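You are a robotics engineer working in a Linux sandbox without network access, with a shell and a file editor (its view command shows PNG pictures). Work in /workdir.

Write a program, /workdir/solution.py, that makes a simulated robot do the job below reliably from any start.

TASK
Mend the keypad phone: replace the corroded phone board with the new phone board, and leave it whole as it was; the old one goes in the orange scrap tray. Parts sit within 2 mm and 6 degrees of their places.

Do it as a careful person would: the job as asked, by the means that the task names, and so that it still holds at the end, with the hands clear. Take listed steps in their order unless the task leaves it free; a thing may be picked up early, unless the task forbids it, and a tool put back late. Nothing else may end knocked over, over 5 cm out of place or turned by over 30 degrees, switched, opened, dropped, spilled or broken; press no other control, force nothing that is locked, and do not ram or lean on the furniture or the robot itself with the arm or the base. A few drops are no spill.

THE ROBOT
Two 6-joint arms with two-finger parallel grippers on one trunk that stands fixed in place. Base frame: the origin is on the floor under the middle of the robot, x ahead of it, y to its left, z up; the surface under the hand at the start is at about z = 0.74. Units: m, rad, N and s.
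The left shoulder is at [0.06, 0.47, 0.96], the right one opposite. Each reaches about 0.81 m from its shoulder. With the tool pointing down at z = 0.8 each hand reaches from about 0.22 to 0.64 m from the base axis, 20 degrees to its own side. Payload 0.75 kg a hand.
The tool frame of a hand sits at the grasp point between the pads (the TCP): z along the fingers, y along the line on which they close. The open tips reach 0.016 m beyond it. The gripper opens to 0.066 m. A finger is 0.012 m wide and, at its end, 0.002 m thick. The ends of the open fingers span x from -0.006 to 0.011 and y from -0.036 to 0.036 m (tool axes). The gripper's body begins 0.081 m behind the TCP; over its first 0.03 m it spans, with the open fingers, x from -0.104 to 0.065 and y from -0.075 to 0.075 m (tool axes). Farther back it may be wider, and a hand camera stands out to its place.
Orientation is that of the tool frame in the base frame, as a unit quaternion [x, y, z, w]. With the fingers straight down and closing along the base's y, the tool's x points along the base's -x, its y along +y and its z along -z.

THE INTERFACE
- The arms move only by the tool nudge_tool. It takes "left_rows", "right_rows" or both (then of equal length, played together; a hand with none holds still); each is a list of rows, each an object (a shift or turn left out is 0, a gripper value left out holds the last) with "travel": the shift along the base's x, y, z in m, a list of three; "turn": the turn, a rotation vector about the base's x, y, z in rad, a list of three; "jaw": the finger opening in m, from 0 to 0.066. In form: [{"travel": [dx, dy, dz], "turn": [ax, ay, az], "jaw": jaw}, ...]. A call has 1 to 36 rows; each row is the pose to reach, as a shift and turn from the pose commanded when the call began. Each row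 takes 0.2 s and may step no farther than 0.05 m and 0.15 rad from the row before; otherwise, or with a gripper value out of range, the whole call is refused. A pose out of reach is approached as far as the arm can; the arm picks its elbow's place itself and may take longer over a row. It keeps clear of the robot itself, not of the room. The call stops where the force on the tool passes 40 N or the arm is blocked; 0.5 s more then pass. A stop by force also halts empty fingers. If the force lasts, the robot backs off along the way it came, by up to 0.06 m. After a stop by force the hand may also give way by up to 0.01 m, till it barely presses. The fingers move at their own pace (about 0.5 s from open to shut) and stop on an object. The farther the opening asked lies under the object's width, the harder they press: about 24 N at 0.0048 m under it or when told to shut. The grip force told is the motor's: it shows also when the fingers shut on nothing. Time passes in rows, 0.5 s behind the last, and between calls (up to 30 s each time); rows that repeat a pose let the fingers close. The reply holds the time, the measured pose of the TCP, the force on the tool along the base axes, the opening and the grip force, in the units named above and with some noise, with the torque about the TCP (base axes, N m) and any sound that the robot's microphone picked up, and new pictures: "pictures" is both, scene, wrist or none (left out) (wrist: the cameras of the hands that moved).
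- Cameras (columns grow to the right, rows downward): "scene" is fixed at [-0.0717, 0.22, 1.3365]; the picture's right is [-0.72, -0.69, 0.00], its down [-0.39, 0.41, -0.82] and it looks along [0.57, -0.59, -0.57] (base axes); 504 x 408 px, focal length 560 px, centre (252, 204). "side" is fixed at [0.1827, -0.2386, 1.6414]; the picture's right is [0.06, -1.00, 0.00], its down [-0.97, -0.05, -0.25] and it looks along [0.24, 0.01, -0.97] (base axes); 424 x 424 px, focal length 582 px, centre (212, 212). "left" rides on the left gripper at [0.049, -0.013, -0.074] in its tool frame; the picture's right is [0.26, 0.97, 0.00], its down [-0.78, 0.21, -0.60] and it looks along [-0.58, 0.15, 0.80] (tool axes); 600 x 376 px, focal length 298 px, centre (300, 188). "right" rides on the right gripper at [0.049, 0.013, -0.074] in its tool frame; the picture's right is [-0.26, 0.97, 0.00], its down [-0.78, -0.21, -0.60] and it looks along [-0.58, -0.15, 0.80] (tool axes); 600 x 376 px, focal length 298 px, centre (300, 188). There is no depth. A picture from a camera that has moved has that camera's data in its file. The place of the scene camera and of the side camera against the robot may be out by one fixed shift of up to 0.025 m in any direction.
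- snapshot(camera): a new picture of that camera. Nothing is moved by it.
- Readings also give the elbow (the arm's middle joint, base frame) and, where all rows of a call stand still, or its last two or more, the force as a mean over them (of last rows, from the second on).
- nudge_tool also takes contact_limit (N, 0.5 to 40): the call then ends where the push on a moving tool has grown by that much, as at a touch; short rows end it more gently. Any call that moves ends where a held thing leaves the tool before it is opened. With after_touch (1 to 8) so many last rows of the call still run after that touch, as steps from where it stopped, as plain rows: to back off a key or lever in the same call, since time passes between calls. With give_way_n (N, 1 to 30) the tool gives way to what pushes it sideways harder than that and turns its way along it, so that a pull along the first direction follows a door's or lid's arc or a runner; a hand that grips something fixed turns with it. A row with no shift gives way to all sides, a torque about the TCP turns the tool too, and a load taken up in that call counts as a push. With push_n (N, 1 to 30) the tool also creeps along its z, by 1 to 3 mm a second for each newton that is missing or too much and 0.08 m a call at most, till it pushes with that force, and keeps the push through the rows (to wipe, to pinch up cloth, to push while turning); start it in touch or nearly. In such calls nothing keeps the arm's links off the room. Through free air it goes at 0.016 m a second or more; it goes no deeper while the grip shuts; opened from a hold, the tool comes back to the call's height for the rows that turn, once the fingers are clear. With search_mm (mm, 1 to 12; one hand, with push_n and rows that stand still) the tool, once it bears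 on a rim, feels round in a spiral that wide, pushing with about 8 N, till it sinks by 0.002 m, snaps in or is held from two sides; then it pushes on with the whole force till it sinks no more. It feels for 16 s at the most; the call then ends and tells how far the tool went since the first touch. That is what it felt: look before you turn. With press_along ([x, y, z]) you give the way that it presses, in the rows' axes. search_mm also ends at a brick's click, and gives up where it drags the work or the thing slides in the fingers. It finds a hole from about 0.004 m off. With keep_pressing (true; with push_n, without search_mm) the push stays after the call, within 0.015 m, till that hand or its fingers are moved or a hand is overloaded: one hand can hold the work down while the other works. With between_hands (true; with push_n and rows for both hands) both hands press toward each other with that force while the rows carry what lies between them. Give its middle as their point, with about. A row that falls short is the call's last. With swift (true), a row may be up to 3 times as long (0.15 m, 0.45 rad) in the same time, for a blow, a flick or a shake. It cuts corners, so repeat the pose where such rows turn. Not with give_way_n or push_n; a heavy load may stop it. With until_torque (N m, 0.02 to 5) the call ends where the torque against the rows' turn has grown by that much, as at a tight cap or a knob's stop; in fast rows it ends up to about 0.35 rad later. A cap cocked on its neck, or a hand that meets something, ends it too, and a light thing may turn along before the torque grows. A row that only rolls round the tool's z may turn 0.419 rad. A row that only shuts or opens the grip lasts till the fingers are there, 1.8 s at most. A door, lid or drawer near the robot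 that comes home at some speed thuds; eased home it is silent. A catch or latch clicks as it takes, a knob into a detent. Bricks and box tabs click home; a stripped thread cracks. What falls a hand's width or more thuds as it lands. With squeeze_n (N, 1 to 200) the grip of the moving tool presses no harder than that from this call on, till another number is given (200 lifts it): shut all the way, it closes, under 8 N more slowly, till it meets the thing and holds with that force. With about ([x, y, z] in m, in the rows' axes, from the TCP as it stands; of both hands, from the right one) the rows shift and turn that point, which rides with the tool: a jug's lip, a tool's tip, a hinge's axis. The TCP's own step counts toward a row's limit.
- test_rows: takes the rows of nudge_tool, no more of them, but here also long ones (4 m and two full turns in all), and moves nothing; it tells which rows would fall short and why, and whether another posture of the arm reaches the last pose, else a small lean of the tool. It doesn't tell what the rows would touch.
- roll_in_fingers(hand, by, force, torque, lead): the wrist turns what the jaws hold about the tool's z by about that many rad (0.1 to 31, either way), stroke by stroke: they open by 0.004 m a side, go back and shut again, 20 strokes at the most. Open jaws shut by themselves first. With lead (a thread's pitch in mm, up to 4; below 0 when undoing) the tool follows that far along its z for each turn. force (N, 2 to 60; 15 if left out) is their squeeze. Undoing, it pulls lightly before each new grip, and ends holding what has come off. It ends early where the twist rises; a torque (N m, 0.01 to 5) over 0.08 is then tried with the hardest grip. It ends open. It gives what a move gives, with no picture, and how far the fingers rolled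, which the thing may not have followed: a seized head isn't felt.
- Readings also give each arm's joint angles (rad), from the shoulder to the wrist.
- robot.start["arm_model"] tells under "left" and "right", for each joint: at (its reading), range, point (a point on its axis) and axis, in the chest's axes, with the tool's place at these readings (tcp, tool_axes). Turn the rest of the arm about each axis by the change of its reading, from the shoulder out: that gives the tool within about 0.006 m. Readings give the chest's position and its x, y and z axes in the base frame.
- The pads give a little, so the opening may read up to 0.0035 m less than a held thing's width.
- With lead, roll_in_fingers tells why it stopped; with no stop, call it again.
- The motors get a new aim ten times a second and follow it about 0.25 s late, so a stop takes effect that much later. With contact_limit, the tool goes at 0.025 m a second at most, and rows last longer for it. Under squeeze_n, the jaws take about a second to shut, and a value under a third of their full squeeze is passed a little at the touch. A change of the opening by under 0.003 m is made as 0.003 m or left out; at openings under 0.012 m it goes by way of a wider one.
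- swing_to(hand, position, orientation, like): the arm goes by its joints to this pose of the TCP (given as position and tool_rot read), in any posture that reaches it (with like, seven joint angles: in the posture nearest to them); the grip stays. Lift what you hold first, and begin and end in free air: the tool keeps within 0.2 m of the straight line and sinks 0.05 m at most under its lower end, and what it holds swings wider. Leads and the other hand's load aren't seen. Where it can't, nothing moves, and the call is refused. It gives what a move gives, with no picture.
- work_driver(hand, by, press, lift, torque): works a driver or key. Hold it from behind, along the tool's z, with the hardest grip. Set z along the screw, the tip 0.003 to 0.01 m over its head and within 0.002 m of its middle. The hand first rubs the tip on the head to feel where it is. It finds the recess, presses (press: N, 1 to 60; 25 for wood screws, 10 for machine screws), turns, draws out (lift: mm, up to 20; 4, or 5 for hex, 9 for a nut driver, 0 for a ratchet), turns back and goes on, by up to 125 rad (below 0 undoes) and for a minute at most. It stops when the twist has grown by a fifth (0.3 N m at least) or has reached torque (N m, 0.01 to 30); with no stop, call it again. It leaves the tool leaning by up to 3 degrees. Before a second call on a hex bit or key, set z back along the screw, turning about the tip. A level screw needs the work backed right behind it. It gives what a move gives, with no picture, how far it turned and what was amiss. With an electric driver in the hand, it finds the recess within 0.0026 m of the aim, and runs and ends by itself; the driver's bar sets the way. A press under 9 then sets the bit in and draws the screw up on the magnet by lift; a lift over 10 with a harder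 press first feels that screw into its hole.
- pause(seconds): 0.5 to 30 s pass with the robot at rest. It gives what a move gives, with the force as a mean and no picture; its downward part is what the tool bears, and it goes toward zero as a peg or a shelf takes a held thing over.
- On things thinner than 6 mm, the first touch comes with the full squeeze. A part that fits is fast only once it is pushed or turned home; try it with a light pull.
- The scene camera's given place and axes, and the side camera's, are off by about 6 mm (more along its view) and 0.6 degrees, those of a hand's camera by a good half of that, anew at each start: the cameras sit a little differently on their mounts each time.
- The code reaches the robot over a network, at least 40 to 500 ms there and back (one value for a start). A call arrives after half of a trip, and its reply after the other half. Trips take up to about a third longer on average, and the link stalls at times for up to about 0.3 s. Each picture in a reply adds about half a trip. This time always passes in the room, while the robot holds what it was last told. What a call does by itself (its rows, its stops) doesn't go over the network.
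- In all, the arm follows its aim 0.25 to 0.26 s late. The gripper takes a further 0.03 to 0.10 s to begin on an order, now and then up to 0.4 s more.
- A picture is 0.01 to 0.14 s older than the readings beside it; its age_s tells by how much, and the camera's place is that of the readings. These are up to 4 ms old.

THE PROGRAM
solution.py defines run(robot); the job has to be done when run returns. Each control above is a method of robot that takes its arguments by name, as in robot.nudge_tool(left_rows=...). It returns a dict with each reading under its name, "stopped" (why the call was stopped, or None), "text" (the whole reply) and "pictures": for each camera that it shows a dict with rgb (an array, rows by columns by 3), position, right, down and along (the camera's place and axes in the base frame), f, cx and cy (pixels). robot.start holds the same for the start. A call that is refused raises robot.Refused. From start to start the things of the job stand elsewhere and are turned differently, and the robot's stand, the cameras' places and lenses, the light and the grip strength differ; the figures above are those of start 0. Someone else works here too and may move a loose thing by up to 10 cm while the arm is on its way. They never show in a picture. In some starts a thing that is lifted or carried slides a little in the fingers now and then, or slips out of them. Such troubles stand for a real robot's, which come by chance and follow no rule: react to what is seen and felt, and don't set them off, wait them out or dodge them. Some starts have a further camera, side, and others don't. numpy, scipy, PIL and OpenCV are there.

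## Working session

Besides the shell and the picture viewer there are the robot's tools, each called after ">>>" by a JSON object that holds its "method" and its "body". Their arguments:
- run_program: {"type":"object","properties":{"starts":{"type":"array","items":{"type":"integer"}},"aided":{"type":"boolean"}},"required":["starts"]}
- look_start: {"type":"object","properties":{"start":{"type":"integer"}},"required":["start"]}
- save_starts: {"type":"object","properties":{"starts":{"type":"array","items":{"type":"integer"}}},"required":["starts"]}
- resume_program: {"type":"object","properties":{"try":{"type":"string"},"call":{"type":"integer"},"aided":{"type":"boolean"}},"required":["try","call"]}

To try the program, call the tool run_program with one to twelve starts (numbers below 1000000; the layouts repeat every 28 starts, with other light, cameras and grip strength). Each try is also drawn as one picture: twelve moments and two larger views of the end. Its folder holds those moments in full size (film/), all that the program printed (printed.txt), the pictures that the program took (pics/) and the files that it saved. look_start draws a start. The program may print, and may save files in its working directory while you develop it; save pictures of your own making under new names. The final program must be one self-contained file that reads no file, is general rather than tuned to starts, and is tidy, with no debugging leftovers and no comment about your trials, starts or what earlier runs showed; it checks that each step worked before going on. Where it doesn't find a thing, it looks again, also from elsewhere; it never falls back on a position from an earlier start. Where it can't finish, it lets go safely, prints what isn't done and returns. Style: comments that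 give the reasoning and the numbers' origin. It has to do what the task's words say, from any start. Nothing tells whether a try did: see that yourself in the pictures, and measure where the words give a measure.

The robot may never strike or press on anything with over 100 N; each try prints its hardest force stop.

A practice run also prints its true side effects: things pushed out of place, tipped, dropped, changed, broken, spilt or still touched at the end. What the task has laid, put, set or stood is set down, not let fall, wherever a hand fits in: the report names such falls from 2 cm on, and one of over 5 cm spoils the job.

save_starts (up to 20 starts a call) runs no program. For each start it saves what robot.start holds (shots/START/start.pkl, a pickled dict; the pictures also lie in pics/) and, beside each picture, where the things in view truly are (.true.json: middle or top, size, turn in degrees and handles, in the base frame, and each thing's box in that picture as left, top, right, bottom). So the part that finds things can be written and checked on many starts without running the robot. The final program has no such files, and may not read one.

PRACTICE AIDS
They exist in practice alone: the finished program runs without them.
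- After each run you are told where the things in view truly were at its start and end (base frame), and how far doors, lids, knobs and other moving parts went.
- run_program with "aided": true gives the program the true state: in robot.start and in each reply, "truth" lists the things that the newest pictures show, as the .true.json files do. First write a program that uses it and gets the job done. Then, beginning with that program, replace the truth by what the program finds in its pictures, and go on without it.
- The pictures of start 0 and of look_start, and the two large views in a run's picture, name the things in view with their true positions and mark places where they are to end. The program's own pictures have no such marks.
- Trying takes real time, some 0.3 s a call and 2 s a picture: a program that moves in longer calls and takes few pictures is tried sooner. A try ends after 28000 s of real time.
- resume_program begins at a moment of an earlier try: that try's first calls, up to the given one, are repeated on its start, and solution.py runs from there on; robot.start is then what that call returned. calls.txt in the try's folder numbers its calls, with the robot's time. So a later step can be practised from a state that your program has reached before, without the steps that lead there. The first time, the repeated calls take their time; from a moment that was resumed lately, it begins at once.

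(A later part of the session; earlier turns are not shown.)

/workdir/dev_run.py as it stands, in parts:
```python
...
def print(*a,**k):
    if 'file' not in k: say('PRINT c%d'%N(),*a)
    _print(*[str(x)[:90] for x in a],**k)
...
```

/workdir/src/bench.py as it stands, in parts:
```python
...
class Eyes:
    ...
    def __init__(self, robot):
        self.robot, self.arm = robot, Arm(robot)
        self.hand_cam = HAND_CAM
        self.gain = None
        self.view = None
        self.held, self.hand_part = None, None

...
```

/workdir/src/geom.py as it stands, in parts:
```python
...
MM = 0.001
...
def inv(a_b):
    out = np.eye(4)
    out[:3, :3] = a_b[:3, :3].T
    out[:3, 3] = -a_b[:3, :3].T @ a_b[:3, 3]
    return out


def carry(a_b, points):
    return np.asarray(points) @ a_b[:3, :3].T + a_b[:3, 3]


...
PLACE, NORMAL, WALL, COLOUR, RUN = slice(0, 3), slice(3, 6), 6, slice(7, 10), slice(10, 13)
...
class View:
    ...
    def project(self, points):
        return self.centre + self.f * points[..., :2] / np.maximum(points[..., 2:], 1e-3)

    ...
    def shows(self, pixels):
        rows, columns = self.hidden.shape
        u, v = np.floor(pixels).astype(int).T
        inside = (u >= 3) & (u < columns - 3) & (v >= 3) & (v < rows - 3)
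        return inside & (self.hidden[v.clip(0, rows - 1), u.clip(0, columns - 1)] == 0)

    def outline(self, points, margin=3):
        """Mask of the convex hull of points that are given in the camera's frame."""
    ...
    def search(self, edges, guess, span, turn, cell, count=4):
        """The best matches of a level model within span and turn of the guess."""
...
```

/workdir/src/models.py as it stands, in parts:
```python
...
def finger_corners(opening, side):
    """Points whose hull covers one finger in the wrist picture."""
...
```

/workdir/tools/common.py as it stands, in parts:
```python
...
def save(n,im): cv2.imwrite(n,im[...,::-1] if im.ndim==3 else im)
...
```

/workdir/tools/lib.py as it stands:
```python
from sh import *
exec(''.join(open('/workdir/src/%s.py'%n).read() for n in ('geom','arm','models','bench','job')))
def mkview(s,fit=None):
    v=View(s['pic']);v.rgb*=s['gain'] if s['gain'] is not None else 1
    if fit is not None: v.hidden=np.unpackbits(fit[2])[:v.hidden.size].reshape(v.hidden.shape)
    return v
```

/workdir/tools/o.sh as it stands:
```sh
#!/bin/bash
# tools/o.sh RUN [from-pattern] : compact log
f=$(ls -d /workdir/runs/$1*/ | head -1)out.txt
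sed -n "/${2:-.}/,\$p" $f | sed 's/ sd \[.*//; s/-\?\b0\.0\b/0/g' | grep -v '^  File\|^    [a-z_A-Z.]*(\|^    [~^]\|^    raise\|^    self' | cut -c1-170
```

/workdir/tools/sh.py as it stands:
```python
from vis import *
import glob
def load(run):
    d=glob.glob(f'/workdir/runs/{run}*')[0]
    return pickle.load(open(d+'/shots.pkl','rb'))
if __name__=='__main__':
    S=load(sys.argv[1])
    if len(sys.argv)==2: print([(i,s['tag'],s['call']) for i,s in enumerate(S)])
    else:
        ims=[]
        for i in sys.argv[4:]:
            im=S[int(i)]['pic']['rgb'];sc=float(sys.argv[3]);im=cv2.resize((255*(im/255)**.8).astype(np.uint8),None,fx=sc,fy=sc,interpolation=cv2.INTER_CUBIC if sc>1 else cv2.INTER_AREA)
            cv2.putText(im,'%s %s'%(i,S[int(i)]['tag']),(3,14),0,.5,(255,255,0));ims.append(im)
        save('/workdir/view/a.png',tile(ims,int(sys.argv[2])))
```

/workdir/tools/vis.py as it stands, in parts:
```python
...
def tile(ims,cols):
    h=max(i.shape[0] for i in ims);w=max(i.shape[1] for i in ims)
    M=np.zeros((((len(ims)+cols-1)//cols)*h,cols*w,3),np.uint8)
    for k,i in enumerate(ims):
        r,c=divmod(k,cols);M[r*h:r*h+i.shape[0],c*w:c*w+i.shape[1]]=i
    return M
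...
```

```bash
cd /workdir && tools/o.sh 024_start14 'STEP 2' | head -90; ls runs/024_start14; cat tools/ov.py tools/cr.py
```

```text
STEP 2 earpiece
    move c70 travel<visit<locate [0 0 44.4|0 0 0] err [-0.5 0.4 -1.8|0.1 -0.1 0] b -1.6 w 44.2
    move c71 travel<visit<locate [0 0 10.0|0 0 0] err [0.9 0.2 -0.5|0 0 0] b -1.4 w 44.2
    move c74 travel<visit<locate [107.5 104.3 -10.8|0.4 -0.6 2.5] err [-2.9 1.7 -0.7|-0.2 0.2 -0.2] b -0.3 w 44.2
  #15 c75 measure<spot<visit phone 559 0.92  d [1.8 0.6 0.4|-0.4 -0.1 -0.5] hand [45.8 0.6 69.3|0.4 0.1 0.3]
  #15 c75 measure<locate<remove earpiece 48 1.00  d [-0.1 0 0|0 0 0] hand [-4.8 0.7 27.5|0.4 0.1 0.2]
    move c76 pick<remove [4.8 -0.8 -18.7|-0.4 -0.1 -0.2] err [-0.3 -0.3 -0.4|0.3 0.1 0] b -0.6 w 25.2
  #16 c77 measure<sight<pick phone 315 0.87  d [-0.3 0.4 0.4|0 0.1 0] hand [50.6 -0.7 49.8|0.3 0 0]
  #16 c77 measure<sight<pick earpiece 48 1.00  d [0 0 0|0 0 0.1] hand [0 -0.7 8.0|0.3 0 -0.1]
    settle 0 calls [0 -0.7 1.2|0.3 0 -0.1] -> [0 -0.7 1.2|0.3 0 -0.1] b -0.6
    move c78 pick<remove [0 0.7 -6.5|-0.3 0 0.1] err [-0.3 -0.8 -0.6|0 0 0.1] b -0.1 w 25.2
    settle 10 calls [-0.3 -0.8 0.9|0 0 0.1] -> [0 -0.3 -0.1|0.2 -0.1 0.1] b 0.2
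  #17 c90 measure<sight<close_on phone 291 0.89  d [0.2 -0.1 0|0.1 0 0.1] hand [50.3 -0.2 41.8|0 -0.1 0.2]
  #17 c90 measure<sight<close_on earpiece 48 1.00  d [0 0 0|0 0 0] hand [-0.3 -0.2 0|0 -0.1 0]
    jaws c91 [1.4 0.8 -0.1|0.2 -0.4 0] w 15.3 g 10.7 b 0.3
    move c92 pick<remove [0 0 4.0|0 0 0] err [-0.6 -0.3 -3.0|-0.1 0.1 0] b -0.8 w 15.3
    move c93 pick<remove [0.6 0.3 7.0|0.1 -0.1 0] err [-0.9 -0.7 -2.2|-0.2 0.2 0] b -1.9 w 15.3
  #18 c94 check_hold<look<pick earpiece 42 1.00  d [0.1 0.5 0|0 0 0] hand [1.0 0.1 -0.1|0.2 -0.4 -0.1]
    move c95 travel<set_down<lay_aside [0 0 8.9|0 0 0] err [0.4 0.2 -0.8|0.1 -0.2 -0.1] b -1.2 w 15.3
   !! 96 None stopped in row 6 (right hand): the held thing left the tool; the commanded pose is now the
PRINT c96 a move was stopped: stopped in row 6 (right hand): the held thing left the tool; the comma
    jaws c98 [-0.1 0.1 0|0 0.1 0] w 19.0 g 0.2 b 0.1
    move c99 travel<recover [0 0 14.3|0 0 0] err [-1.2 -0.5 -1.7|-0.1 0.4 -0.1] b -1.4 w 19.0
    move c100 travel<recover [1.2 0.5 1.7|0.1 -0.4 0.1] err [-1.4 0.5 -1.4|-0.1 0.2 0.1] b -1.3 w 19.0
    move c101 travel<visit<locate [0.5 -0.6 1.4|0.1 0.2 -0.1] err [-1.2 0.5 -0.7|-0.1 0.2 0.2] b -1.5 w 19.0
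  #19 c102 measure<spot<visit earpiece 22 0.46 BAD d [7.2 10.6 0|0 0 0.1] hand [-8.4 -10.1 13.5|0.1 0.3 0.1]
    move c103 travel<seek<visit [0 0 60.7|0 0 0] err [0.7 0.4 1.5|0.2 -0.2 -0.1] b -1.4 w 19.0
    move c104 travel<seek<visit [-0.7 -0.4 -1.5|-0.2 0.2 0.1] err [0.9 -0.2 1.7|0 -0.2 0] b 0.3 w 19.0
  #20 c105 measure<spot<seek earpiece 38 0.79 BAD d [-12.4 106.9 0|0 0 15.0] hand [-16.0 -106.1 128.9|-0.1 -0.1 -14.8]
  #20 c105 measure<spot<seek earpiece 43 0.90  d [-11.6 116.7 0|0 0 11.6] hand [-12.4 -116.3 116.9|-0.1 -0.1 -11.4]
    move c106 travel<visit<locate [-9.4 116.6 -41.7|0.1 0.1 11.4] err [-1.5 2.1 -1.1|-0.1 0.3 0.2] b -0.4 w 19.0
    move c107 travel<visit<locate [1.5 -2.1 -18.9|0.1 -0.3 -0.2] err [0.8 -2.1 -1.3|-0.4 0.2 0] b 0.7 w 19.0
  #21 c108 measure<spot<visit earpiece 30 0.62 BAD d [-1.5 10.4 0|0 0 -7.4] hand [3.6 -12.3 53.9|-0.3 0.3 7.4]
    move c109 travel<seek<visit [0 0 61.3|0 0 0] err [0.3 0.1 1.2|0 0 0.2] b -1.7 w 19.0
    move c110 travel<seek<visit [-0.3 -0.1 -1.2|0 0 -0.2] err [0.1 -0.2 0.5|0.1 -0.1 -0.3] b 0.1 w 19.0
  #22 c111 measure<spot<seek earpiece 36 0.75 BAD d [31.3 80.7 0|0 0 -15.4] hand [-7.6 -88.4 127.7|-0.2 0.1 15.0]
  #22 c111 measure<spot<seek earpiece 33 0.69 BAD d [-1.4 2.3 0|0 0 -1.8] hand [2.1 -4.7 115.7|-0.2 0.2 1.4]
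  #22 c111 measure<spot<seek earpiece 37 0.77 BAD d [6.0 1.1 0|0 0 -0.5] hand [-5.4 -3.6 88.7|-0.2 0.2 0.2]
    move c112 travel<seek<visit [52.1 -61.2 -0.5|-0.1 0.1 0.3] err [0.9 -0.4 0.9|0.4 -0.5 0] b -0.4 w 19.0
  #23 c113 measure<spot<seek earpiece 37 0.77 BAD d [74.2 0.8 0|0 0 -0.8] hand [-31.9 -74.1 128.1|0 -0.3 0.8]
  #23 c113 measure<spot<seek earpiece 41 0.85  d [75.3 -3.5 0|0 0 -2.2] hand [-31.4 -70.6 116.1|0 -0.3 2.2]
    move c114 travel<visit<locate [20.6 74.4 -40.9|0 0.3 -2.2] err [-0.9 1.6 -1.3|-0.6 0.4 0] b -0.7 w 19.0
    move c115 travel<visit<locate [0.9 -1.6 -18.7|0.6 -0.4 0] err [-1.2 -0.9 -1.5|-0.2 0.1 0] b 0.6 w 19.0
  #24 c116 measure<spot<visit earpiece 41 0.85  d [6.5 4.1 0|0 0 -0.4] hand [-7.8 -4.8 53.7|-0.2 0.2 0.4]
    move c117 pick<remove [7.0 5.9 -44.9|0.2 -0.1 -0.4] err [0 -0.3 -0.4|-0.2 0.2 0.1] b -0.1 w 25.2
  #25 c118 measure<sight<pick earpiece 39 0.81 BAD d [-0.1 -2.0 0|0 0 -3.2] hand [0 1.7 8.4|-0.2 0.3 3.4]
PRINT c118 the earpiece is not seen under the fingers
    move c120 travel<recover [0 0 46.8|0 0 0] err [1.1 1.0 0.6|0.1 -0.1 0] b -1.8 w 25.2
    move c121 travel<recover [-1.1 -1.0 -0.6|-0.1 0.1 0] err [-0.4 -0.8 -1.1|-0.1 0.2 0] b 0.4 w 25.2
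    move c122 travel<visit<locate [0.1 0.9 1.1|0.2 -0.4 -0.1] err [0.4 -0.7 -1.6|-0.1 0 0] b 0 w 25.2
  #26 c123 measure<spot<visit earpiece 40 0.83 BAD d [0.1 -1.9 0|0 0 -0.3] hand [0.2 1.2 53.6|-0.1 0 0.3]
    move c124 travel<seek<visit [0 0 61.6|0 0 0] err [0.1 0.2 -0.2|0.1 -0.2 0] b -1.2 w 25.2
    move c125 travel<seek<visit [-0.1 -0.2 0.2|-0.1 0.2 0] err [0.6 0.5 0.7|0.1 -0.2 0] b -0.8 w 25.2
  #27 c126 measure<spot<seek earpiece 45 0.94  d [-11.4 -1.9 0|0 0 -0.5] hand [12.3 1.8 127.9|0 -0.2 0.5]
    move c127 travel<visit<locate [-12.0 -3.4 -40.7|0 0.2 -0.5] err [-2.6 0.9 -2.3|-0.1 0.2 0.2] b 0.7 w 25.2
    move c128 travel<visit<locate [2.6 -0.9 -17.7|0.1 -0.2 -0.2] err [-0.6 -0.8 -0.4|0 0 -0.1] b 0.9 w 25.2
  #28 c129 measure<spot<visit earpiece 37 0.77 BAD d [-0.6 0.6 0|0 0 0] hand [-0.1 -1.4 66.8|0 0 0]
    move c130 travel<seek<visit [0 0 60.4|0 0 0] err [1.2 1.3 -1.2|0.1 0.1 0] b -1.6 w 25.2
    move c131 travel<seek<visit [-1.2 -1.3 1.2|-0.1 -0.1 0] err [-0.1 -0.5 -0.3|-0.1 0.1 0.1] b -0.1 w 25.2
  #29 c132 measure<spot<seek earpiece 39 0.81 BAD d [0.5 0 0|0 0 -0.3] hand [-1.3 -1.3 126.9|-0.1 0.2 0.3]
  #29 c132 measure<spot<seek earpiece 41 0.85  d [11.1 1.7 0|0 0 -0.2] hand [-12.0 -3.1 114.9|-0.1 0.2 0.3]
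    move c133 travel<visit<locate [11.5 4.6 -39.7|0.1 -0.2 -0.3] err [1.2 -0.5 0.6|0.1 -0.1 -0.2] b -0.8 w 25.2
    move c134 travel<visit<locate [-1.2 0.5 -20.6|-0.1 0.1 0.2] err [0.9 0 1.2|0 0.1 -0.1] b 1.0 w 25.2
  #30 c135 measure<spot<visit earpiece 40 0.83 BAD d [0.3 0.7 0|0 0 -0.1] hand [0.5 -0.8 56.4|0 0.1 0]
    move c136 travel<seek<visit [0 0 58.8|0 0 0] err [1.2 1.6 1.2|0.1 -0.2 -0.1] b -1.0 w 25.2
    move c137 travel<seek<visit [-1.2 -1.6 -1.2|-0.1 0.2 0.1] err [-1.9 -1.5 -3.6|-0.2 0.3 0] b 0.3 w 25.2
  #31 c138 measure<spot<seek earpiece 39 0.81 BAD d [-2.6 1.5 0|0 0 -0.1] hand [1.4 -2.8 123.6|-0.2 0.5 0]
  #31 c138 measure<spot<seek earpiece 41 0.85  d [-7.3 0.4 0|0 0 -0.2] hand [6.1 -1.7 111.6|-0.2 0.5 0.1]
    move c139 travel<visit<locate [-6.2 0.9 -36.4|0.2 -0.5 -0.1] err [0.2 -1.4 0|-0.1 -0.1 0] b 0.8 w 25.2
    move c140 travel<visit<locate [-0.2 1.4 -20.0|0.1 0.1 0] err [-0.1 -0.5 -0.8|-0.1 0.3 0] b 0.9 w 25.2
  #32 c141 measure<spot<visit earpiece 39 0.81 BAD d [-0.1 0.2 0|0 0 0] hand [0 -0.6 54.4|-0.1 0.3 0]
    move c142 travel<seek<visit [0 0 60.8|0 0 0] err [0.9 1.1 0.1|0.2 -0.3 -0.1] b -1.3 w 25.2
    move c143 travel<seek<visit [-0.9 -1.1 -0.1|-0.2 0.3 0.1] err [-0.6 -0.4 0.5|-0.1 0.1 0.2] b -0.5 w 25.2
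  #33 c144 measure<spot<seek earpiece 40 0.83 BAD d [5.1 0.8 0|0 0 -0.3] hand [-5.9 -1.6 127.7|-0.2 0.4 0.6]
  #33 c144 measure<spot<seek earpiece 42 0.88  d [7.7 -2.5 0|0 0 0] hand [-8.5 1.8 115.7|-0.2 0.4 0.2]
PRINT c144 the earpiece is not seen from near by
    move c146 travel<recover [0 0 -40.7|0 0 0] err [-0.4 -0.3 -0.6|-0.1 0.1 0] b 0.8 w 25.2
    move c147 travel<recover [0.4 0.3 -19.4|0.1 -0.1 0] err [1.1 0.9 -1.3|-0.1 0.1 0.1] b 0.9 w 25.2
    move c148 travel<visit<locate [7.4 -1.7 1.3|0.2 -0.5 -0.4] err [1.8 1.0 0.1|0 -0.2 -0.1] b -0.2 w 25.2
  #34 c149 measure<spot<visit earpiece 42 0.88  d [-8.2 0.5 0|0 0 -0.4] hand [10.1 0.3 55.3|0 -0.2 0.3]
    move c150 pick<remove [-10.0 -1.5 -46.5|0 0.2 -0.3] err [0.5 -1.6 -0.5|-0.1 0.2 0.2] b 1.1 w 25.2
  #35 c151 measure<sight<pick earpiece 40 0.83 BAD d [0.6 -0.2 0|0 0 -0.2] hand [-0.2 -1.5 8.3|-0.1 0.2 0.4]
PRINT c151 the earpiece is not seen under the fingers
    move c153 travel<recover [0 0 47.4|0 0 0] err [0 0.1 -0.4|-0.1 0.1 0.2] b -1.0 w 25.2
    move c154 travel<recover [0 -0.1 0.4|0.1 -0.1 -0.2] err [-0.4 -0.3 -1.3|-0.1 0.1 0.2] b -0.3 w 25.2
    move c155 travel<visit<locate [0 1.9 1.3|0.1 -0.3 -0.4] err [-1.2 -0.7 -1.2|0 0.3 -0.1] b -0.6 w 25.2
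  #36 c156 measure<spot<visit earpiece 39 0.81 BAD d [0.1 -0.5 0|0 0 -0.1] hand [-1.4 -0.1 54.0|0 0.3 0.1]
    move c157 travel<seek<visit [0 0 61.2|0 0 0] err [-0.4 0.4 -1.5|0 0 -0.1] b -1.4 w 25.2
    move c158 travel<seek<visit [0.4 -0.4 1.5|0 0 0.1] err [-0.2 0.6 -1.0|0 0 -0.1] b -0.7 w 25.2
  #37 c159 measure<spot<seek earpiece 42 0.88  d [-2.9 0 0|0 0 -0.4] hand [1.4 0 126.2|0 0.3 0.2]
calls.txt
cp0.pkl
cp1.pkl
cp2.pkl
film
film.png
log.pkl
out.txt
pics
printed.txt
shots.pkl
solution.py
"python3 tools/ov.py RUN cols scale idx... : pictures with the fitted models"
from lib import *
S=load(sys.argv[1]);sc=float(sys.argv[3]);ims=[]
for i in sys.argv[4:]:
    s=S[int(i)];v=mkview(s);v.rgb=v.rgb.clip(0,255)
    items=[]
    im=cv2.resize((255*(v.rgb/255)**.8).astype(np.uint8),None,fx=sc,fy=sc,interpolation=cv2.INTER_CUBIC if sc>1 else cv2.INTER_AREA)
    for f in s['fits']:
        v=mkview(s,f);idx,pl,n,fo,c=v.find_edges(f[0].astype(float),f[1],2)
        if len(idx)==0: continue
        px=v.project(carry(f[1],pl));m=fo-np.sum(n*px,1)
        for p,mm,cc in zip(px,m,c): cv2.circle(im,(int(p[0]*sc),int(p[1]*sc)),1,(0,255,0) if abs(mm)<1 and cc>2.7 else (255,0,255),-1)
    cv2.putText(im,'%s %s'%(i,s['tag']),(3,14),0,.5,(255,255,0));ims.append(im)
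save('/workdir/view/a.png',tile(ims,int(sys.argv[2])))
"python3 tools/cr.py cols scale RUN:idx:fit ... : crops around one fitted model"
from lib import *
sc=float(sys.argv[2]);ims=[];C={}
for a in sys.argv[3:]:
    run,i,k=a.split(':');S=C.setdefault(run,None) or load(run);C[run]=S;s=S[int(i)];f=s['fits'][int(k)];v=mkview(s,f)
    im=cv2.resize((255*(v.rgb.clip(0,255)/255)**.7).astype(np.uint8),None,fx=sc,fy=sc,interpolation=cv2.INTER_CUBIC)
    idx,pl,n,fo,c=v.find_edges(f[0].astype(float),f[1],2)
    px=v.project(carry(f[1],pl));m=fo-np.sum(n*px,1)
    for p,mm,cc in zip(px,m,c): cv2.circle(im,(int(p[0]*sc),int(p[1]*sc)),1,(0,255,0) if abs(mm)<1 and cc>2.7 else (255,0,255),-1)
    c=(px.min(0)+px.max(0))/2*sc;h=260
    im=cv2.getRectSubPix(im,(2*h,2*h),tuple(map(float,c)));cv2.putText(im,a,(3,14),0,.5,(255,255,0));ims.append(im)
save('/workdir/view/a.png',tile(ims,int(sys.argv[1])))
```

```bash
cd /workdir && python3 tools/ov.py 024_start14 2 1.3 18 19 20 24
```

```text
(no output)
```

View /workdir/view/a.png

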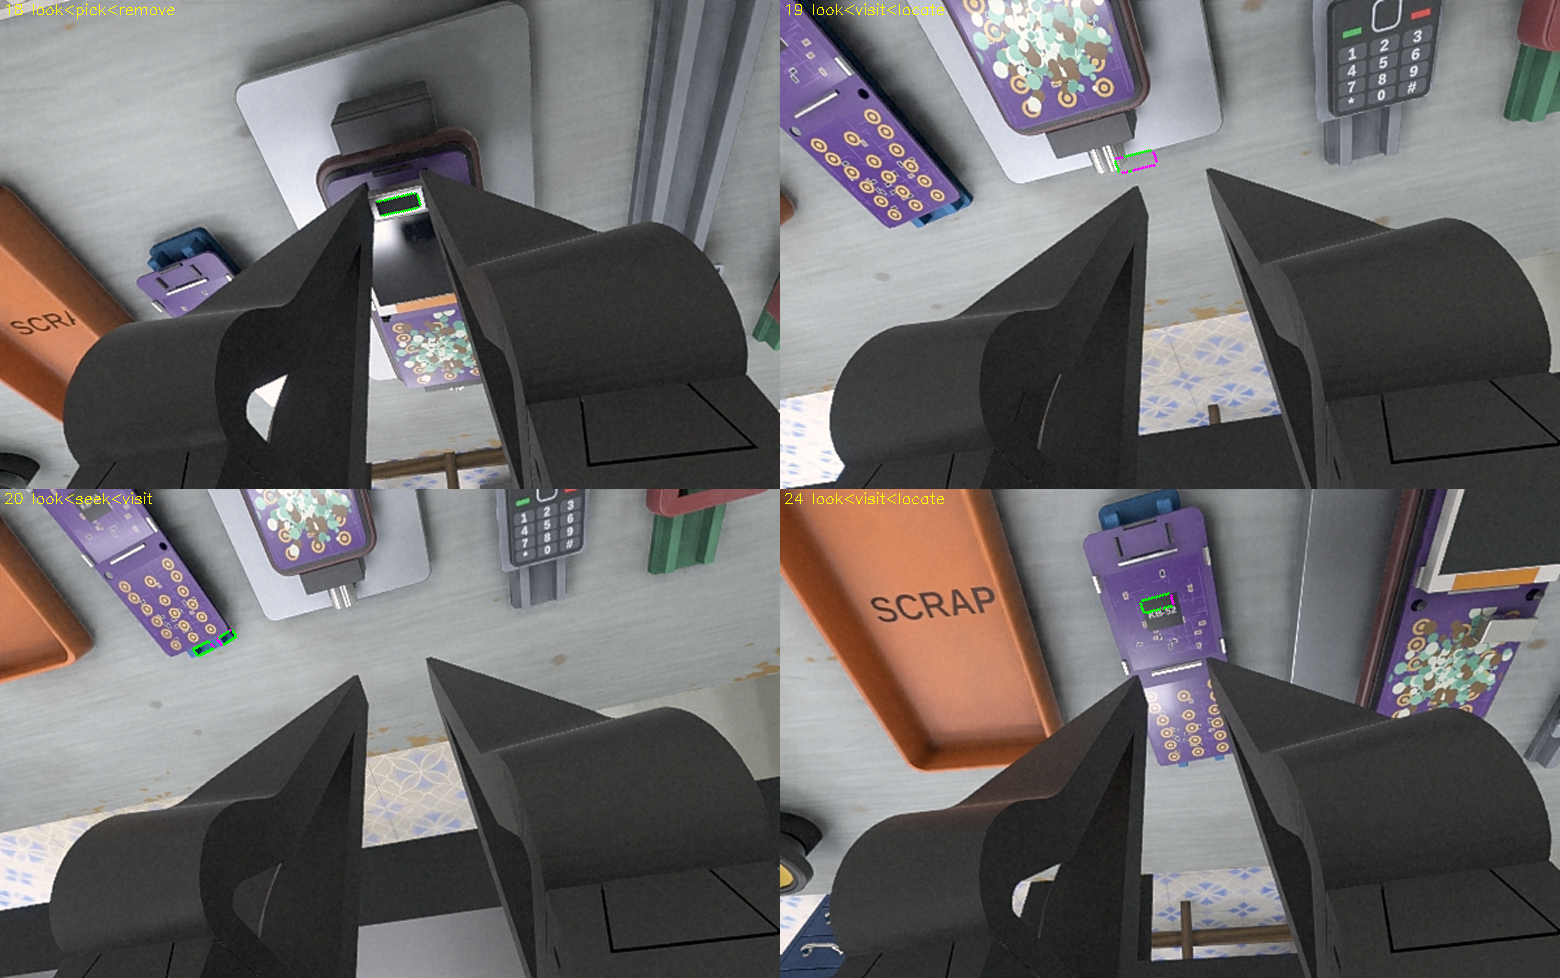

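```bash
cd /workdir && cat tools/lib.py; cat runs/024_start14/printed.txt | tail -5; ls runs/024_start14/film; cd tools; python3 -c "
from lib import *
S=load('024_start14')
print(len(S))
ims=[]
for i,s in enumerate(S[19:60],19):
    print(i,s['tag'],np.round(s['hand'][:3,3]*1e3))
"
```

```text
from sh import *
exec(''.join(open('/workdir/src/%s.py'%n).read() for n in ('geom','arm','models','bench','job')))
def mkview(s,fit=None):
    v=View(s['pic']);v.rgb*=s['gain'] if s['gain'] is not None else 1
    if fit is not None: v.hidden=np.unpackbits(fit[2])[:v.hidden.size].reshape(v.hidden.shape)
    return v
the earpiece is not seen under the fingers
the earpiece is not seen from near by
the earpiece is not seen from near by
FAILED Mishap('the earpiece is not seen from near by')
calls 242 pics 64 242s
00_0s.png
01_28s.png
02_48s.png
03_74s.png
04_99s.png
05_118s.png
06_148s.png
07_177s.png
08_223s.png
09_280s.png
10_330s.png
11_389s.png
64
19 look<visit<locate [ 371. -270.  809.]
20 look<seek<visit [ 372. -270.  872.]
21 look<visit<locate [ 363. -155.  809.]
22 look<seek<visit [ 364. -156.  870.]
23 look<seek<visit [ 417. -217.  871.]
24 look<visit<locate [ 436. -144.  808.]
25 look<sight<pick [ 443. -138.  763.]
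26 look<visit<locate [ 444. -138.  808.]
27 look<seek<visit [ 444. -138.  871.]
28 look<visit<locate [ 432. -142.  810.]
29 look<seek<visit [ 431. -143.  870.]
30 look<visit<locate [ 444. -138.  811.]
31 look<seek<visit [ 442. -139.  866.]
32 look<visit<locate [ 436. -139.  809.]
33 look<seek<visit [ 435. -139.  871.]
34 look<visit<locate [ 445. -139.  810.]
35 look<sight<pick [ 436. -142.  763.]
36 look<visit<locate [ 434. -141.  809.]
37 look<seek<visit [ 434. -141.  869.]
38 look<visit<locate [ 432. -141.  812.]
39 look<seek<visit [ 433. -141.  871.]
40 look<visit<locate [ 433. -140.  810.]
41 look<seek<visit [ 433. -139.  870.]
42 look<visit<locate [ 432. -141.  809.]
43 look<seek<visit [ 433. -141.  870.]
44 look<visit<locate [ 435. -141.  810.]
45 look<seek<visit [ 436. -140.  870.]
46 look<visit<locate [ 443. -140.  810.]
47 look<sight<pick [ 434. -141.  763.]
48 look<visit<locate [ 435. -141.  811.]
49 look<seek<visit [ 436. -141.  871.]
50 look<visit<locate [ 449. -141.  809.]
51 look<seek<visit [ 448. -142.  868.]
52 look<visit<locate [ 435. -141.  809.]
53 look<seek<visit [ 435. -141.  869.]
54 look<visit<locate [ 433. -141.  811.]
55 look<seek<visit [ 433. -141.  870.]
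56 look<visit<locate [ 432. -141.  808.]
57 look<seek<visit [ 432. -141.  870.]
58 look<visit<locate [ 440. -138.  810.]
59 look<seek<visit [ 440. -138.  870.]
```

```bash
cd /workdir/tools; cat > zoom.py <<'EOF'
"python3 tools/zoom.py RUN x,y,z(mm) half scale idx... : crops around a base point"
from lib import *
S=load(sys.argv[1]);P=np.array(eval(sys.argv[2]))*MM;h=int(sys.argv[3]);sc=float(sys.argv[4]);ims=[]
for i in sys.argv[5:]:
    s=S[int(i)];v=mkview(s);c=v.project(carry(inv(s['hand']@s['hand_cam']),P))
    im=cv2.getRectSubPix((255*(v.rgb.clip(0,255)/255)**.8).astype(np.uint8),(2*h,2*h),tuple(map(float,c)))
    im=cv2.resize(im,None,fx=sc,fy=sc,interpolation=cv2.INTER_CUBIC);cv2.putText(im,i,(3,14),0,.5,(255,255,0));ims.append(im)
save('/workdir/view/a.png',tile(ims,3))
EOF
python3 zoom.py 024_start14 430,-257,782 60 4 23 24 26 27 35 50
```

```text
(no output)
```

View /workdir/view/a.png

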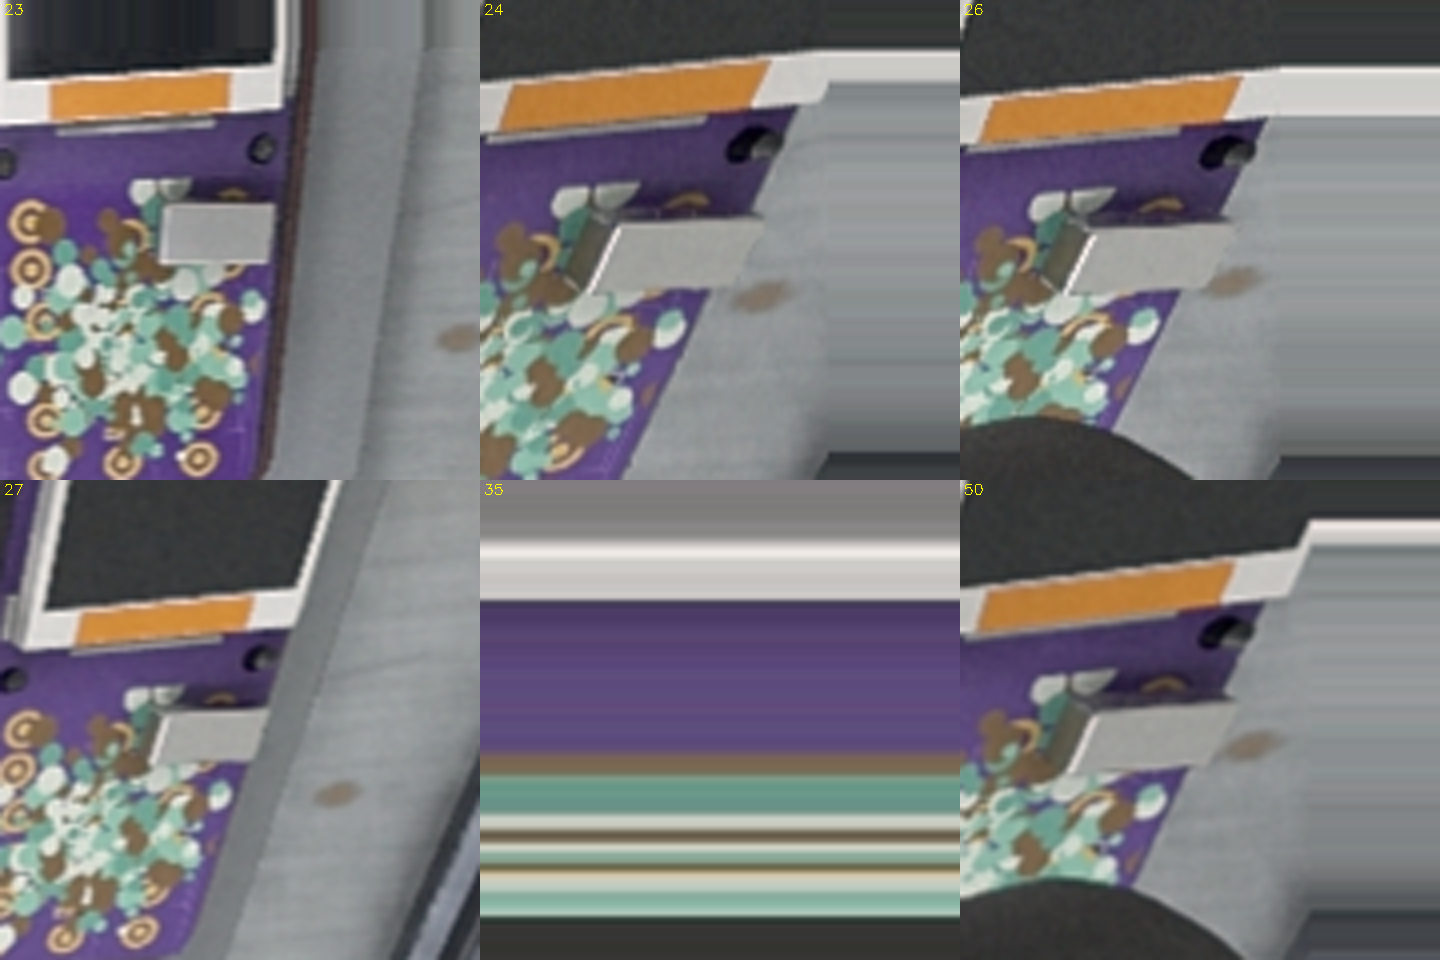

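```bash
cd /workdir && grep -l "left the tool" runs/*/out.txt; for r in 024_start11 024_start12; do echo == $r; grep -B3 -A14 "left the tool; the commanded\|not seen in the fingers\|not in its seat" runs/$r/out.txt | sed 's/ sd \[.*//; s/-\?\b0\.0\b/0/g; s/ err .*//' | grep -v '^PRINT.*stopped' | cut -c1-140; done
```

```text
runs/024_start11/out.txt
runs/024_start12/out.txt
runs/024_start14/out.txt
== 024_start11
    move c125 pick<remove [1.0 1.1 7.4|0.2 -0.2 0]
  #21 c126 check_hold<look<pick earpiece 24 0.57 BAD d [-0.1 -0.7 0|0 0 0.1] hand [0.8 0 0.1|0.1 -0.1 0]
  #21 c126 check_hold<look<pick earpiece 24 0.57 BAD d [-0.1 -0.7 0|0 0 0.3] hand [0.8 0 0.1|0.1 -0.1 -0.2]
PRINT c126 the earpiece is not seen in the fingers
    move c128 travel<set_down<lay_aside [0 0 8.2|0 0 0]
    move c129 travel<set_down<lay_aside [-161.6 -38.1 -0.2|0.5 -0.1 0]
    move c130 set_down<lay_aside<remove [4.5 1.1 -45.0|0 0.2 0]
    settle 1 calls [1.7 0.5 3.1|-0.3 0.2 -0.1] -> [1.3 0.9 0.9|0 0.3 0.2] b -0.5
    sink c132 3.0 [-1.9 -1.2 -3.3|-0.4 0.6 0] b 0.6
    deepen c133 [-0.3 0 -1.7|-0.1 0 0] b 1.7
    deepen c134 [-0.2 -0.2 -0.5|0 0.1 0] b 2.8
    jaws c136 [0.1 0.2 0|0.1 0 -0.1] w 25.5 g 0.1 b -0.1
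    move c137 let_go<set_down<lay_aside [0 0 10.8|0 0 0]
  #22 c138 measure<lay_aside<remove earpiece 48 1.00  d [0.4 -0.8 0|0 0 0.1] hand [1.5 -1.1 9.7|0.1 -0.2 0.2]
CHECKPOINT 3 call 139
STEP 3 screen
    move c140 travel<visit<locate [0 0 57.4|0 0 0]
    move c141 travel<visit<locate [130.1 40.8 0.8|0.7 -0.7 -0.3]
--
    move c451 pick<fit [0 0 4.0|0 0 0]
    move c452 pick<fit [0.3 0 5.8|-0.1 0 0]
  #79 c453 check_hold<look<pick keypad 232 0.94  d [0 0 0.1|0.3 0 0] hand [0.4 0 -0.4|-1.4 -0.2 -0.1]
   !! 454 None stopped in row 6 (right hand): the held thing left the tool; the commanded pose is now the
    jaws c456 [0.1 0 0.1|0 0 0] w 37.9 g 0 b -0.1
    move c457 travel<recover [0 0 12.4|0 0 0]
    move c458 travel<recover [1.9 0.3 2.8|-0.1 -0.3 -0.1]
    move c459 travel<visit<inspect [24.3 105.3 0.1|0.5 0 0.9]
  #80 c460 measure<spot<visit phone 660 0.91  d [0 -0.7 0.2|-0.2 -0.1 0.1] hand [-39.1 2.5 71.9|0.4 -1.0 0]
  #80 c460 measure<inspect<fit phone 184 0.86  d [0.2 0 -0.1|0.1 0.1 0] hand [-39.4 2.6 72.0|0.3 -1.0 0]
  #80 c460 inspect<fit new board 243 0.84 BAD d [0.9 0.1 0.2|0 0.1 0.5] hand [-35.7 2.8 35.3|0.3 -1.1 -0.5]
  #80 c460 inspect<fit screen 191 1.00  d [-0.3 0.6 -0.2|0.2 0.3 0.3] hand [-62.2 2.6 31.1|0.1 -1.4 -0.4]
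  SEATED True free 0.03 screen [-0.3 0.6 -0.2|0.2 0.3 0.3]
  #80 c460 inspect<fit earpiece 45 0.94  d [-1.3 0 0|0 0 0] hand [-89.9 2.8 30.1|0.3 -1.1 -0.2]
  SEATED True free -0.00 earpiece [-1.3 0 0|0 0 0]
    move c461 travel<visit<locate [-25.2 -106.1 -2.0|-0.3 1.0 -0.3]
  #81 c462 measure<spot<visit keypad 61 0.23 BAD d [-12.8 5.3 -3.3|0.4 0.8 0.4] hand [16.2 -6.7 15.2|-1.6 0 -0.9]
--
  #96 c514 inspect<fit earpiece 35 0.73 BAD d [-1.2 0.1 0|0 0 0.1] hand [-91.7 -0.3 28.4|-0.4 0.2 -0.3]
  #96 c514 inspect<fit keypad 277 0.94  d [-0.5 -0.4 0.7|0.4 0.4 0.1] hand [-11.7 0 26.6|-0.8 -0.1 -0.2]
  SEATED True free 1.01 keypad [-0.5 -0.4 0.7|0.4 0.4 0.1]
PRINT c514 not in its seat: earpiece
    move c516 travel<recover [0 0 -0.4|0 0 0]
CHECKPOINT 9 call 517
STEP 9 earpiece
    move c518 travel<visit<inspect [-0.6 0 10.0|0 0 0]
    move c521 travel<visit<inspect [70.6 -0.8 -13.6|0.3 0.9 6.4]
  #97 c522 measure<spot<visit phone 622 0.80  d [0.8 0.6 1.0|0 1.2 0.8] hand [36.7 -2.8 67.5|-0.3 -0.1 -1.0]
  #97 c522 measure<inspect<fit phone 198 0.99  d [-0.2 0 0.1|-0.2 -0.3 -0.1] hand [37.2 -2.9 67.2|-0.1 0.1 -0.9]
  #97 c522 inspect<fit new board 32 0.82  d [0.3 0.1 0|0 0 0.4] hand [41.3 -3.2 30.7|-0.1 0.2 -1.3]
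  #97 c522 inspect<fit screen 156 0.82  d [0.4 0.4 -0.4|0.2 -0.5 0] hand [14.8 -3.6 26.9|-0.3 0.7 -1.3]
  SEATED True free -0.13 screen [0.4 0.4 -0.4|0.2 -0.5 0]
  #97 c522 inspect<fit earpiece 48 1.00  d [0.6 -0.1 0|0 0 0] hand [-14.0 -2.9 25.4|-0.1 0.1 -1.1]
  #97 c522 inspect<fit keypad 262 0.89  d [-0.5 -0.6 0.3|-0.7 1.3 0.6] hand [66.1 -3.3 25.5|0.6 -1.1 -1.5]
  SEATED True free 1.12 keypad [-0.5 -0.6 0.3|-0.7 1.3 0.6]
    move c523 travel<visit<locate [14.0 2.9 2.8|0.1 -0.1 1.1]
== 024_start12
  #25 c153 check_hold<look<visit screen 134 0.88  d [0.1 0 0.2|-0.2 -0.1 0.1] hand [0.2 0 -0.1|0.5 -0.7 -0.3]
  #25 c153 measure<spot<visit grey rest 61 0.91  d [2.2 -1.1 -0.4|-0.7 -1.3 0.2] hand [22.7 -1.1 57.6|0.8 1.2 0.1]
    move c154 travel<set_down<lay_aside [3.2 0.3 -1.6|0.4 -1.2 -0.4]
   !! 155 None stopped in row 3 (right hand): the held thing left the tool; the commanded pose is now the
    jaws c157 [0.1 -0.9 0|-0.2 0 0] w 41.9 g 0.1 b 0.2
    move c158 travel<recover [0 0 34.8|0 0 0]
    move c159 travel<recover [1.1 0.1 2.1|0 -0.3 0.1]
    move c160 travel<visit<locate [1.0 0.2 1.5|-0.2 0.7 0.2]
  #26 c161 measure<spot<visit screen 126 0.66  d [6.6 -4.2 -4.4|0 -1.0 -0.9] hand [-6.9 3.8 39.9|0.1 1.0 1.0]
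    move c162 pick<remove [7.7 -4.0 -29.9|-0.1 -1.0 -1.0]
  #27 c163 measure<sight<pick screen 119 0.62  d [1.5 -0.5 -2.1|0 -0.1 -0.8] hand [-1.0 2.6 12.0|-0.1 -0.1 0.9]
    settle 2 calls [-1.2 2.6 4.2|-0.1 -0.1 0.9] -> [0.5 0.6 -0.5|-0.2 -0.2 0.1] b -0.4
    move c166 pick<remove [-0.5 -0.6 -5.8|0.2 0.2 -0.1]
    settle 4 calls [0.9 -0.1 1.6|0.1 -0.1 0.3] -> [-0.2 -0.1 -0.3|0.3 0.1 0.1] b -0.2
  #28 c172 measure<sight<close_on screen 85 0.45 BAD d [0.9 -1.0 -0.9|0 0 0.7] hand [-0.7 1.0 0.6|0.3 0.2 -0.6]
PRINT c172 the screen is not seen under the fingers
    move c174 travel<recover [0 0 41.3|0 0 0]
--
    move c268 travel<visit<lay_aside [27.5 144.8 1.0|0.6 -0.4 1.6]
  #41 c269 check_hold<look<visit old board 105 0.87  d [0 0 0.1|0.2 -0.1 0] hand [-0.3 -0.1 0.4|-0.3 -0.3 0]
  #41 c269 measure<spot<visit scrap tray 76 1.00  d [3.9 -2.0 2.0|-0.3 0.5 -0.7] hand [21.7 -53.2 53.0|0.2 -1.2 0.7]
   !! 270 None stopped in row 5 (right hand): the held thing left the tool; the commanded pose is now the
    jaws c272 [0 0.1 0|0 0 0] w 46.2 g 0.1 b -0.1
    move c273 travel<recover [0 0 15.2|0 0 0]
    move c274 travel<recover [0.2 -0.1 2.9|0.2 -0.3 0]
    move c275 travel<visit<locate [2.1 -0.8 1.2|0.3 0.6 0]
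  #42 c276 measure<spot<visit old board 39 0.35 BAD d [13.6 -8.0 -0.1|0 0.1 -1.9] hand [-13.0 7.9 15.8|0 0.1 2.1]
    move c277 travel<seek<visit [0 0 59.8|0 0 0]
    move c278 travel<seek<visit [0.9 1.2 -0.6|-0.1 0.1 0.1]
  #43 c279 measure<spot<seek old board 133 1.00  d [-0.6 2.3 4.3|0.1 1.0 -1.1] hand [-0.7 -1.8 127.3|-0.1 -1.3 1.2]
    move c280 travel<visit<locate [-1.6 2.1 -42.1|-0.1 0.3 -1.2]
    move c281 travel<visit<locate [0.6 0.4 -21.0|0.2 0.2 0.1]
  #44 c282 measure<spot<visit old board 133 0.99  d [1.0 0 -0.4|0.2 0.2 -0.5] hand [-2.8 -0.3 64.8|-0.6 -0.9 0.5]
  #44 c282 measure<spot<in_tray scrap tray 133 1.00  d [-0.3 1.1 -0.3|0.3 0.1 0.4] hand [-7.3 2.6 70.2|-0.3 -0.3 -1.2]
CHECKPOINT 5 call 283
```

```bash
cd /workdir/tools; cat > zear.py <<'EOF'
"crops of the parked earpiece in several runs"
from lib import *
import glob,os
ims=[]
for run in sys.argv[1:]:
    S=load(run);P=None;n=0
    for i,s in enumerate(S):
        if s['tag'].startswith('look<lay_aside<remove') and s['fits'] and len(s['fits'][-1][0])==48:
            P=(s['hand']@s['hand_cam']@s['fits'][-1][1])[:3,3];i0=i
        if P is not None and n<4:
            cam=s['hand']@s['hand_cam'];v=mkview(s);q=carry(inv(cam),P);c=v.project(q)
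            for side in (1,-1): v.hidden|=v.outline(carry(inv(s['hand_cam']),finger_corners(s['w'],side)))
            if q[2]>0 and v.shows(c[None])[0] and 30<c[0]<570 and c[1]>20 and (i==i0 or 'check_hold' not in s['tag']):
                h=int(20*MM*v.f/q[2])
                im=cv2.getRectSubPix((255*(v.rgb.clip(0,255)/255)**.8).astype(np.uint8),(2*h,2*h),tuple(map(float,c)))
                im=cv2.resize(im,(200,200),interpolation=cv2.INTER_CUBIC);cv2.putText(im,'%s %d d%d'%(run[-2:],i,q[2]*1e3),(3,14),0,.5,(255,255,0));ims.append(im);n+=1
save('/workdir/view/a.png',tile(ims,8))
EOF
python3 zear.py 024_start11 024_start12 024_start13 024_start15 024_start16 024_start17 024_start18 023_start7 023_start6 023_start5
```

```text
(no output)
```

View /workdir/view/a.png

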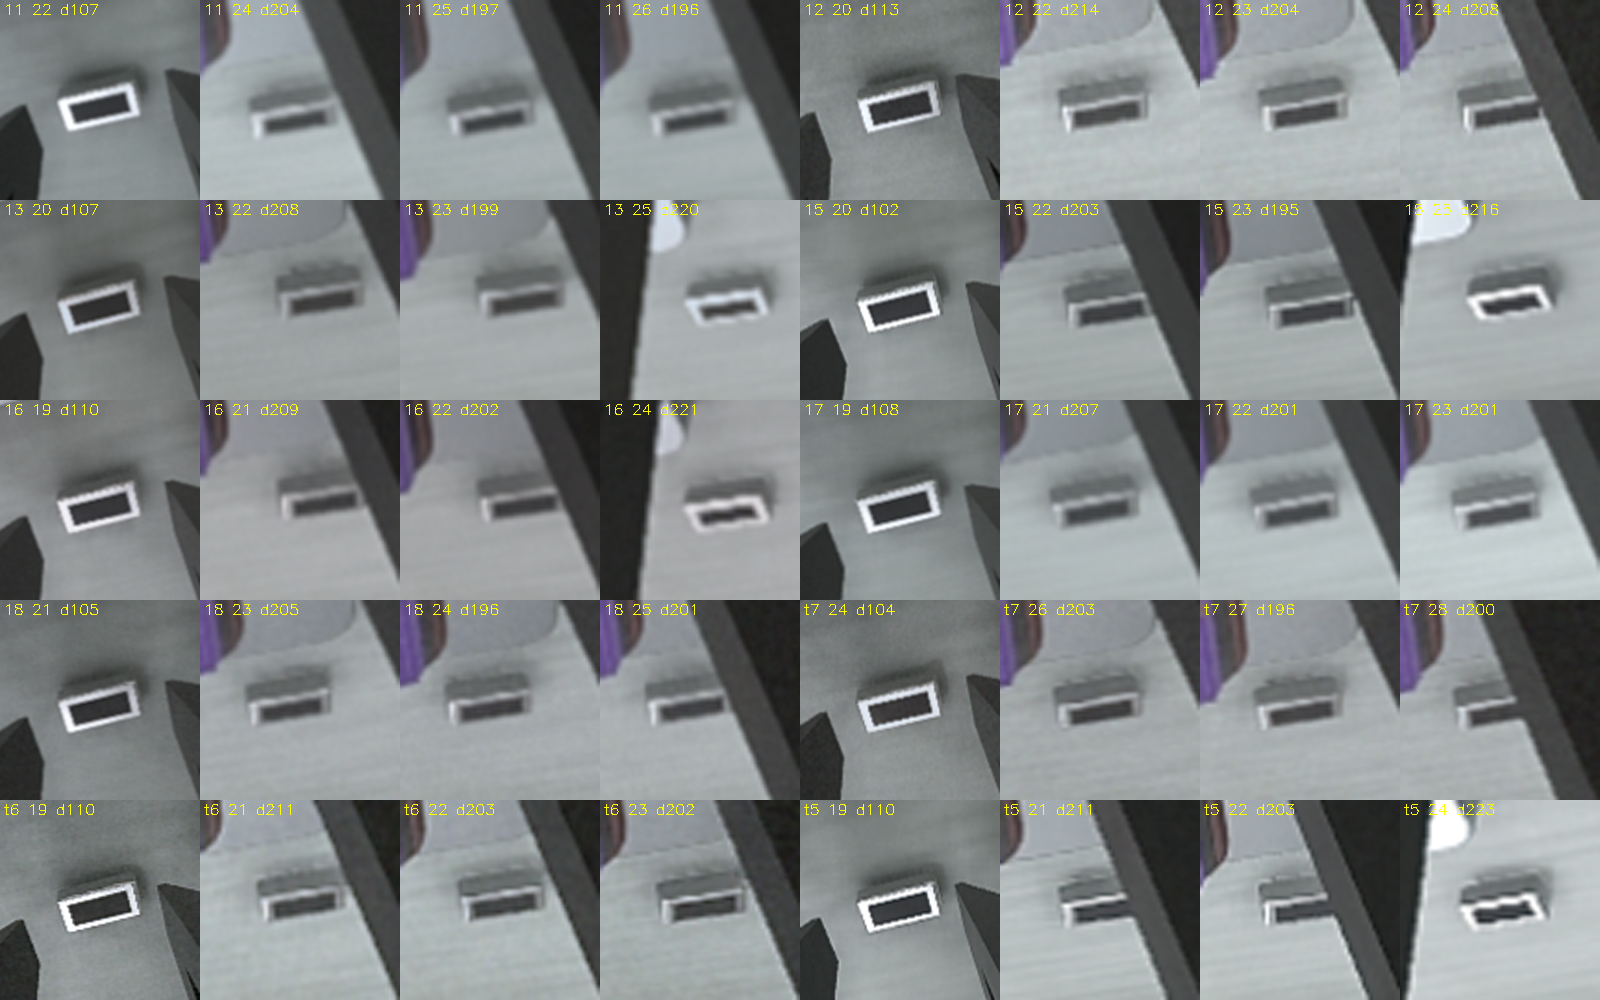

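```bash
cd /workdir && grep -h "" /dev/null; for f in runs/02[234]*/out.txt; do grep check_hold $f | python3 -c "
import sys,re
for l in sys.stdin:
    m=re.search(r' d \[([^|]*)\|([^\]]*)\]',l)
    if not m: continue
    a=[abs(float(x)) for x in m.group(1).split()];b=[abs(float(x)) for x in m.group(2).split()]
    if 'pick' not in l and (max(a)>1.2 or max(b)>2.5): print('$f'[5:-8],l.split(' hand')[0].strip()[:110])
"; done; grep -c PRINT runs/02[234]*/out.txt | tr '\n' ' '
```

```text
022_start1 #85 c486 check_hold<look<visit front cover 134 1.00  d [-2.0 -0.0 4.4|-0.2 1.2 -0.2]
022_start3 #48 c284 check_hold<look<see_seat new board 245 0.96  d [-0.3 0.1 3.0|-0.3 2.5 -0.3]
022_start3 #52 c301 check_hold<look<see_seat new board 169 0.67  d [-0.3 -0.0 0.9|-0.6 4.3 0.1]
022_start3 #52 c301 check_hold<look<see_seat new board 246 0.97  d [-0.1 0.0 1.2|-0.2 5.4 0.0]
022_start3 #79 c409 check_hold<look<see_seat new board 241 0.95  d [-0.5 0.1 1.9|0.5 1.9 0.1]
022_start4 #31 c178 check_hold<look<visit old board 101 0.81  d [-0.0 0.2 -2.1|1.5 3.0 -0.1]
023_start5 #46 c243 check_hold<look<visit screen 113 0.78  d [2.7 0.1 5.0|1.1 -5.4 -0.1]
023_start5 #47 c246 check_hold<look<visit screen 130 0.87  d [-2.7 -0.2 -4.1|-0.1 4.6 -0.4]
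023_start5 #55 c289 check_hold<look<visit screen 119 0.81  d [2.8 -0.1 5.3|-0.1 -5.8 0.1]
023_start5 #56 c292 check_hold<look<visit screen 134 0.88  d [-2.7 -0.0 -4.1|-0.9 4.6 0.1]
runs/022_start1/out.txt:3 runs/022_start2/out.txt:1 runs/022_start3/out.txt:2 runs/022_start4/out.txt:1 runs/023_start10/out.txt:7 runs/023_start5/out.txt:4 runs/023_start6/out.txt:1 runs/023_start7/out.txt:2 runs/023_start8/out.txt:12 runs/023_start9/out.txt:1 runs/024_start11/out.txt:4 runs/024_start12/out.txt:4 runs/024_start13/out.txt:1 runs/024_start14/out.txt:10 runs/024_start15/out.txt:1 runs/024_start16/out.txt:1 runs/024_start17/out.txt:1 runs/024_start18/out.txt:1 
```

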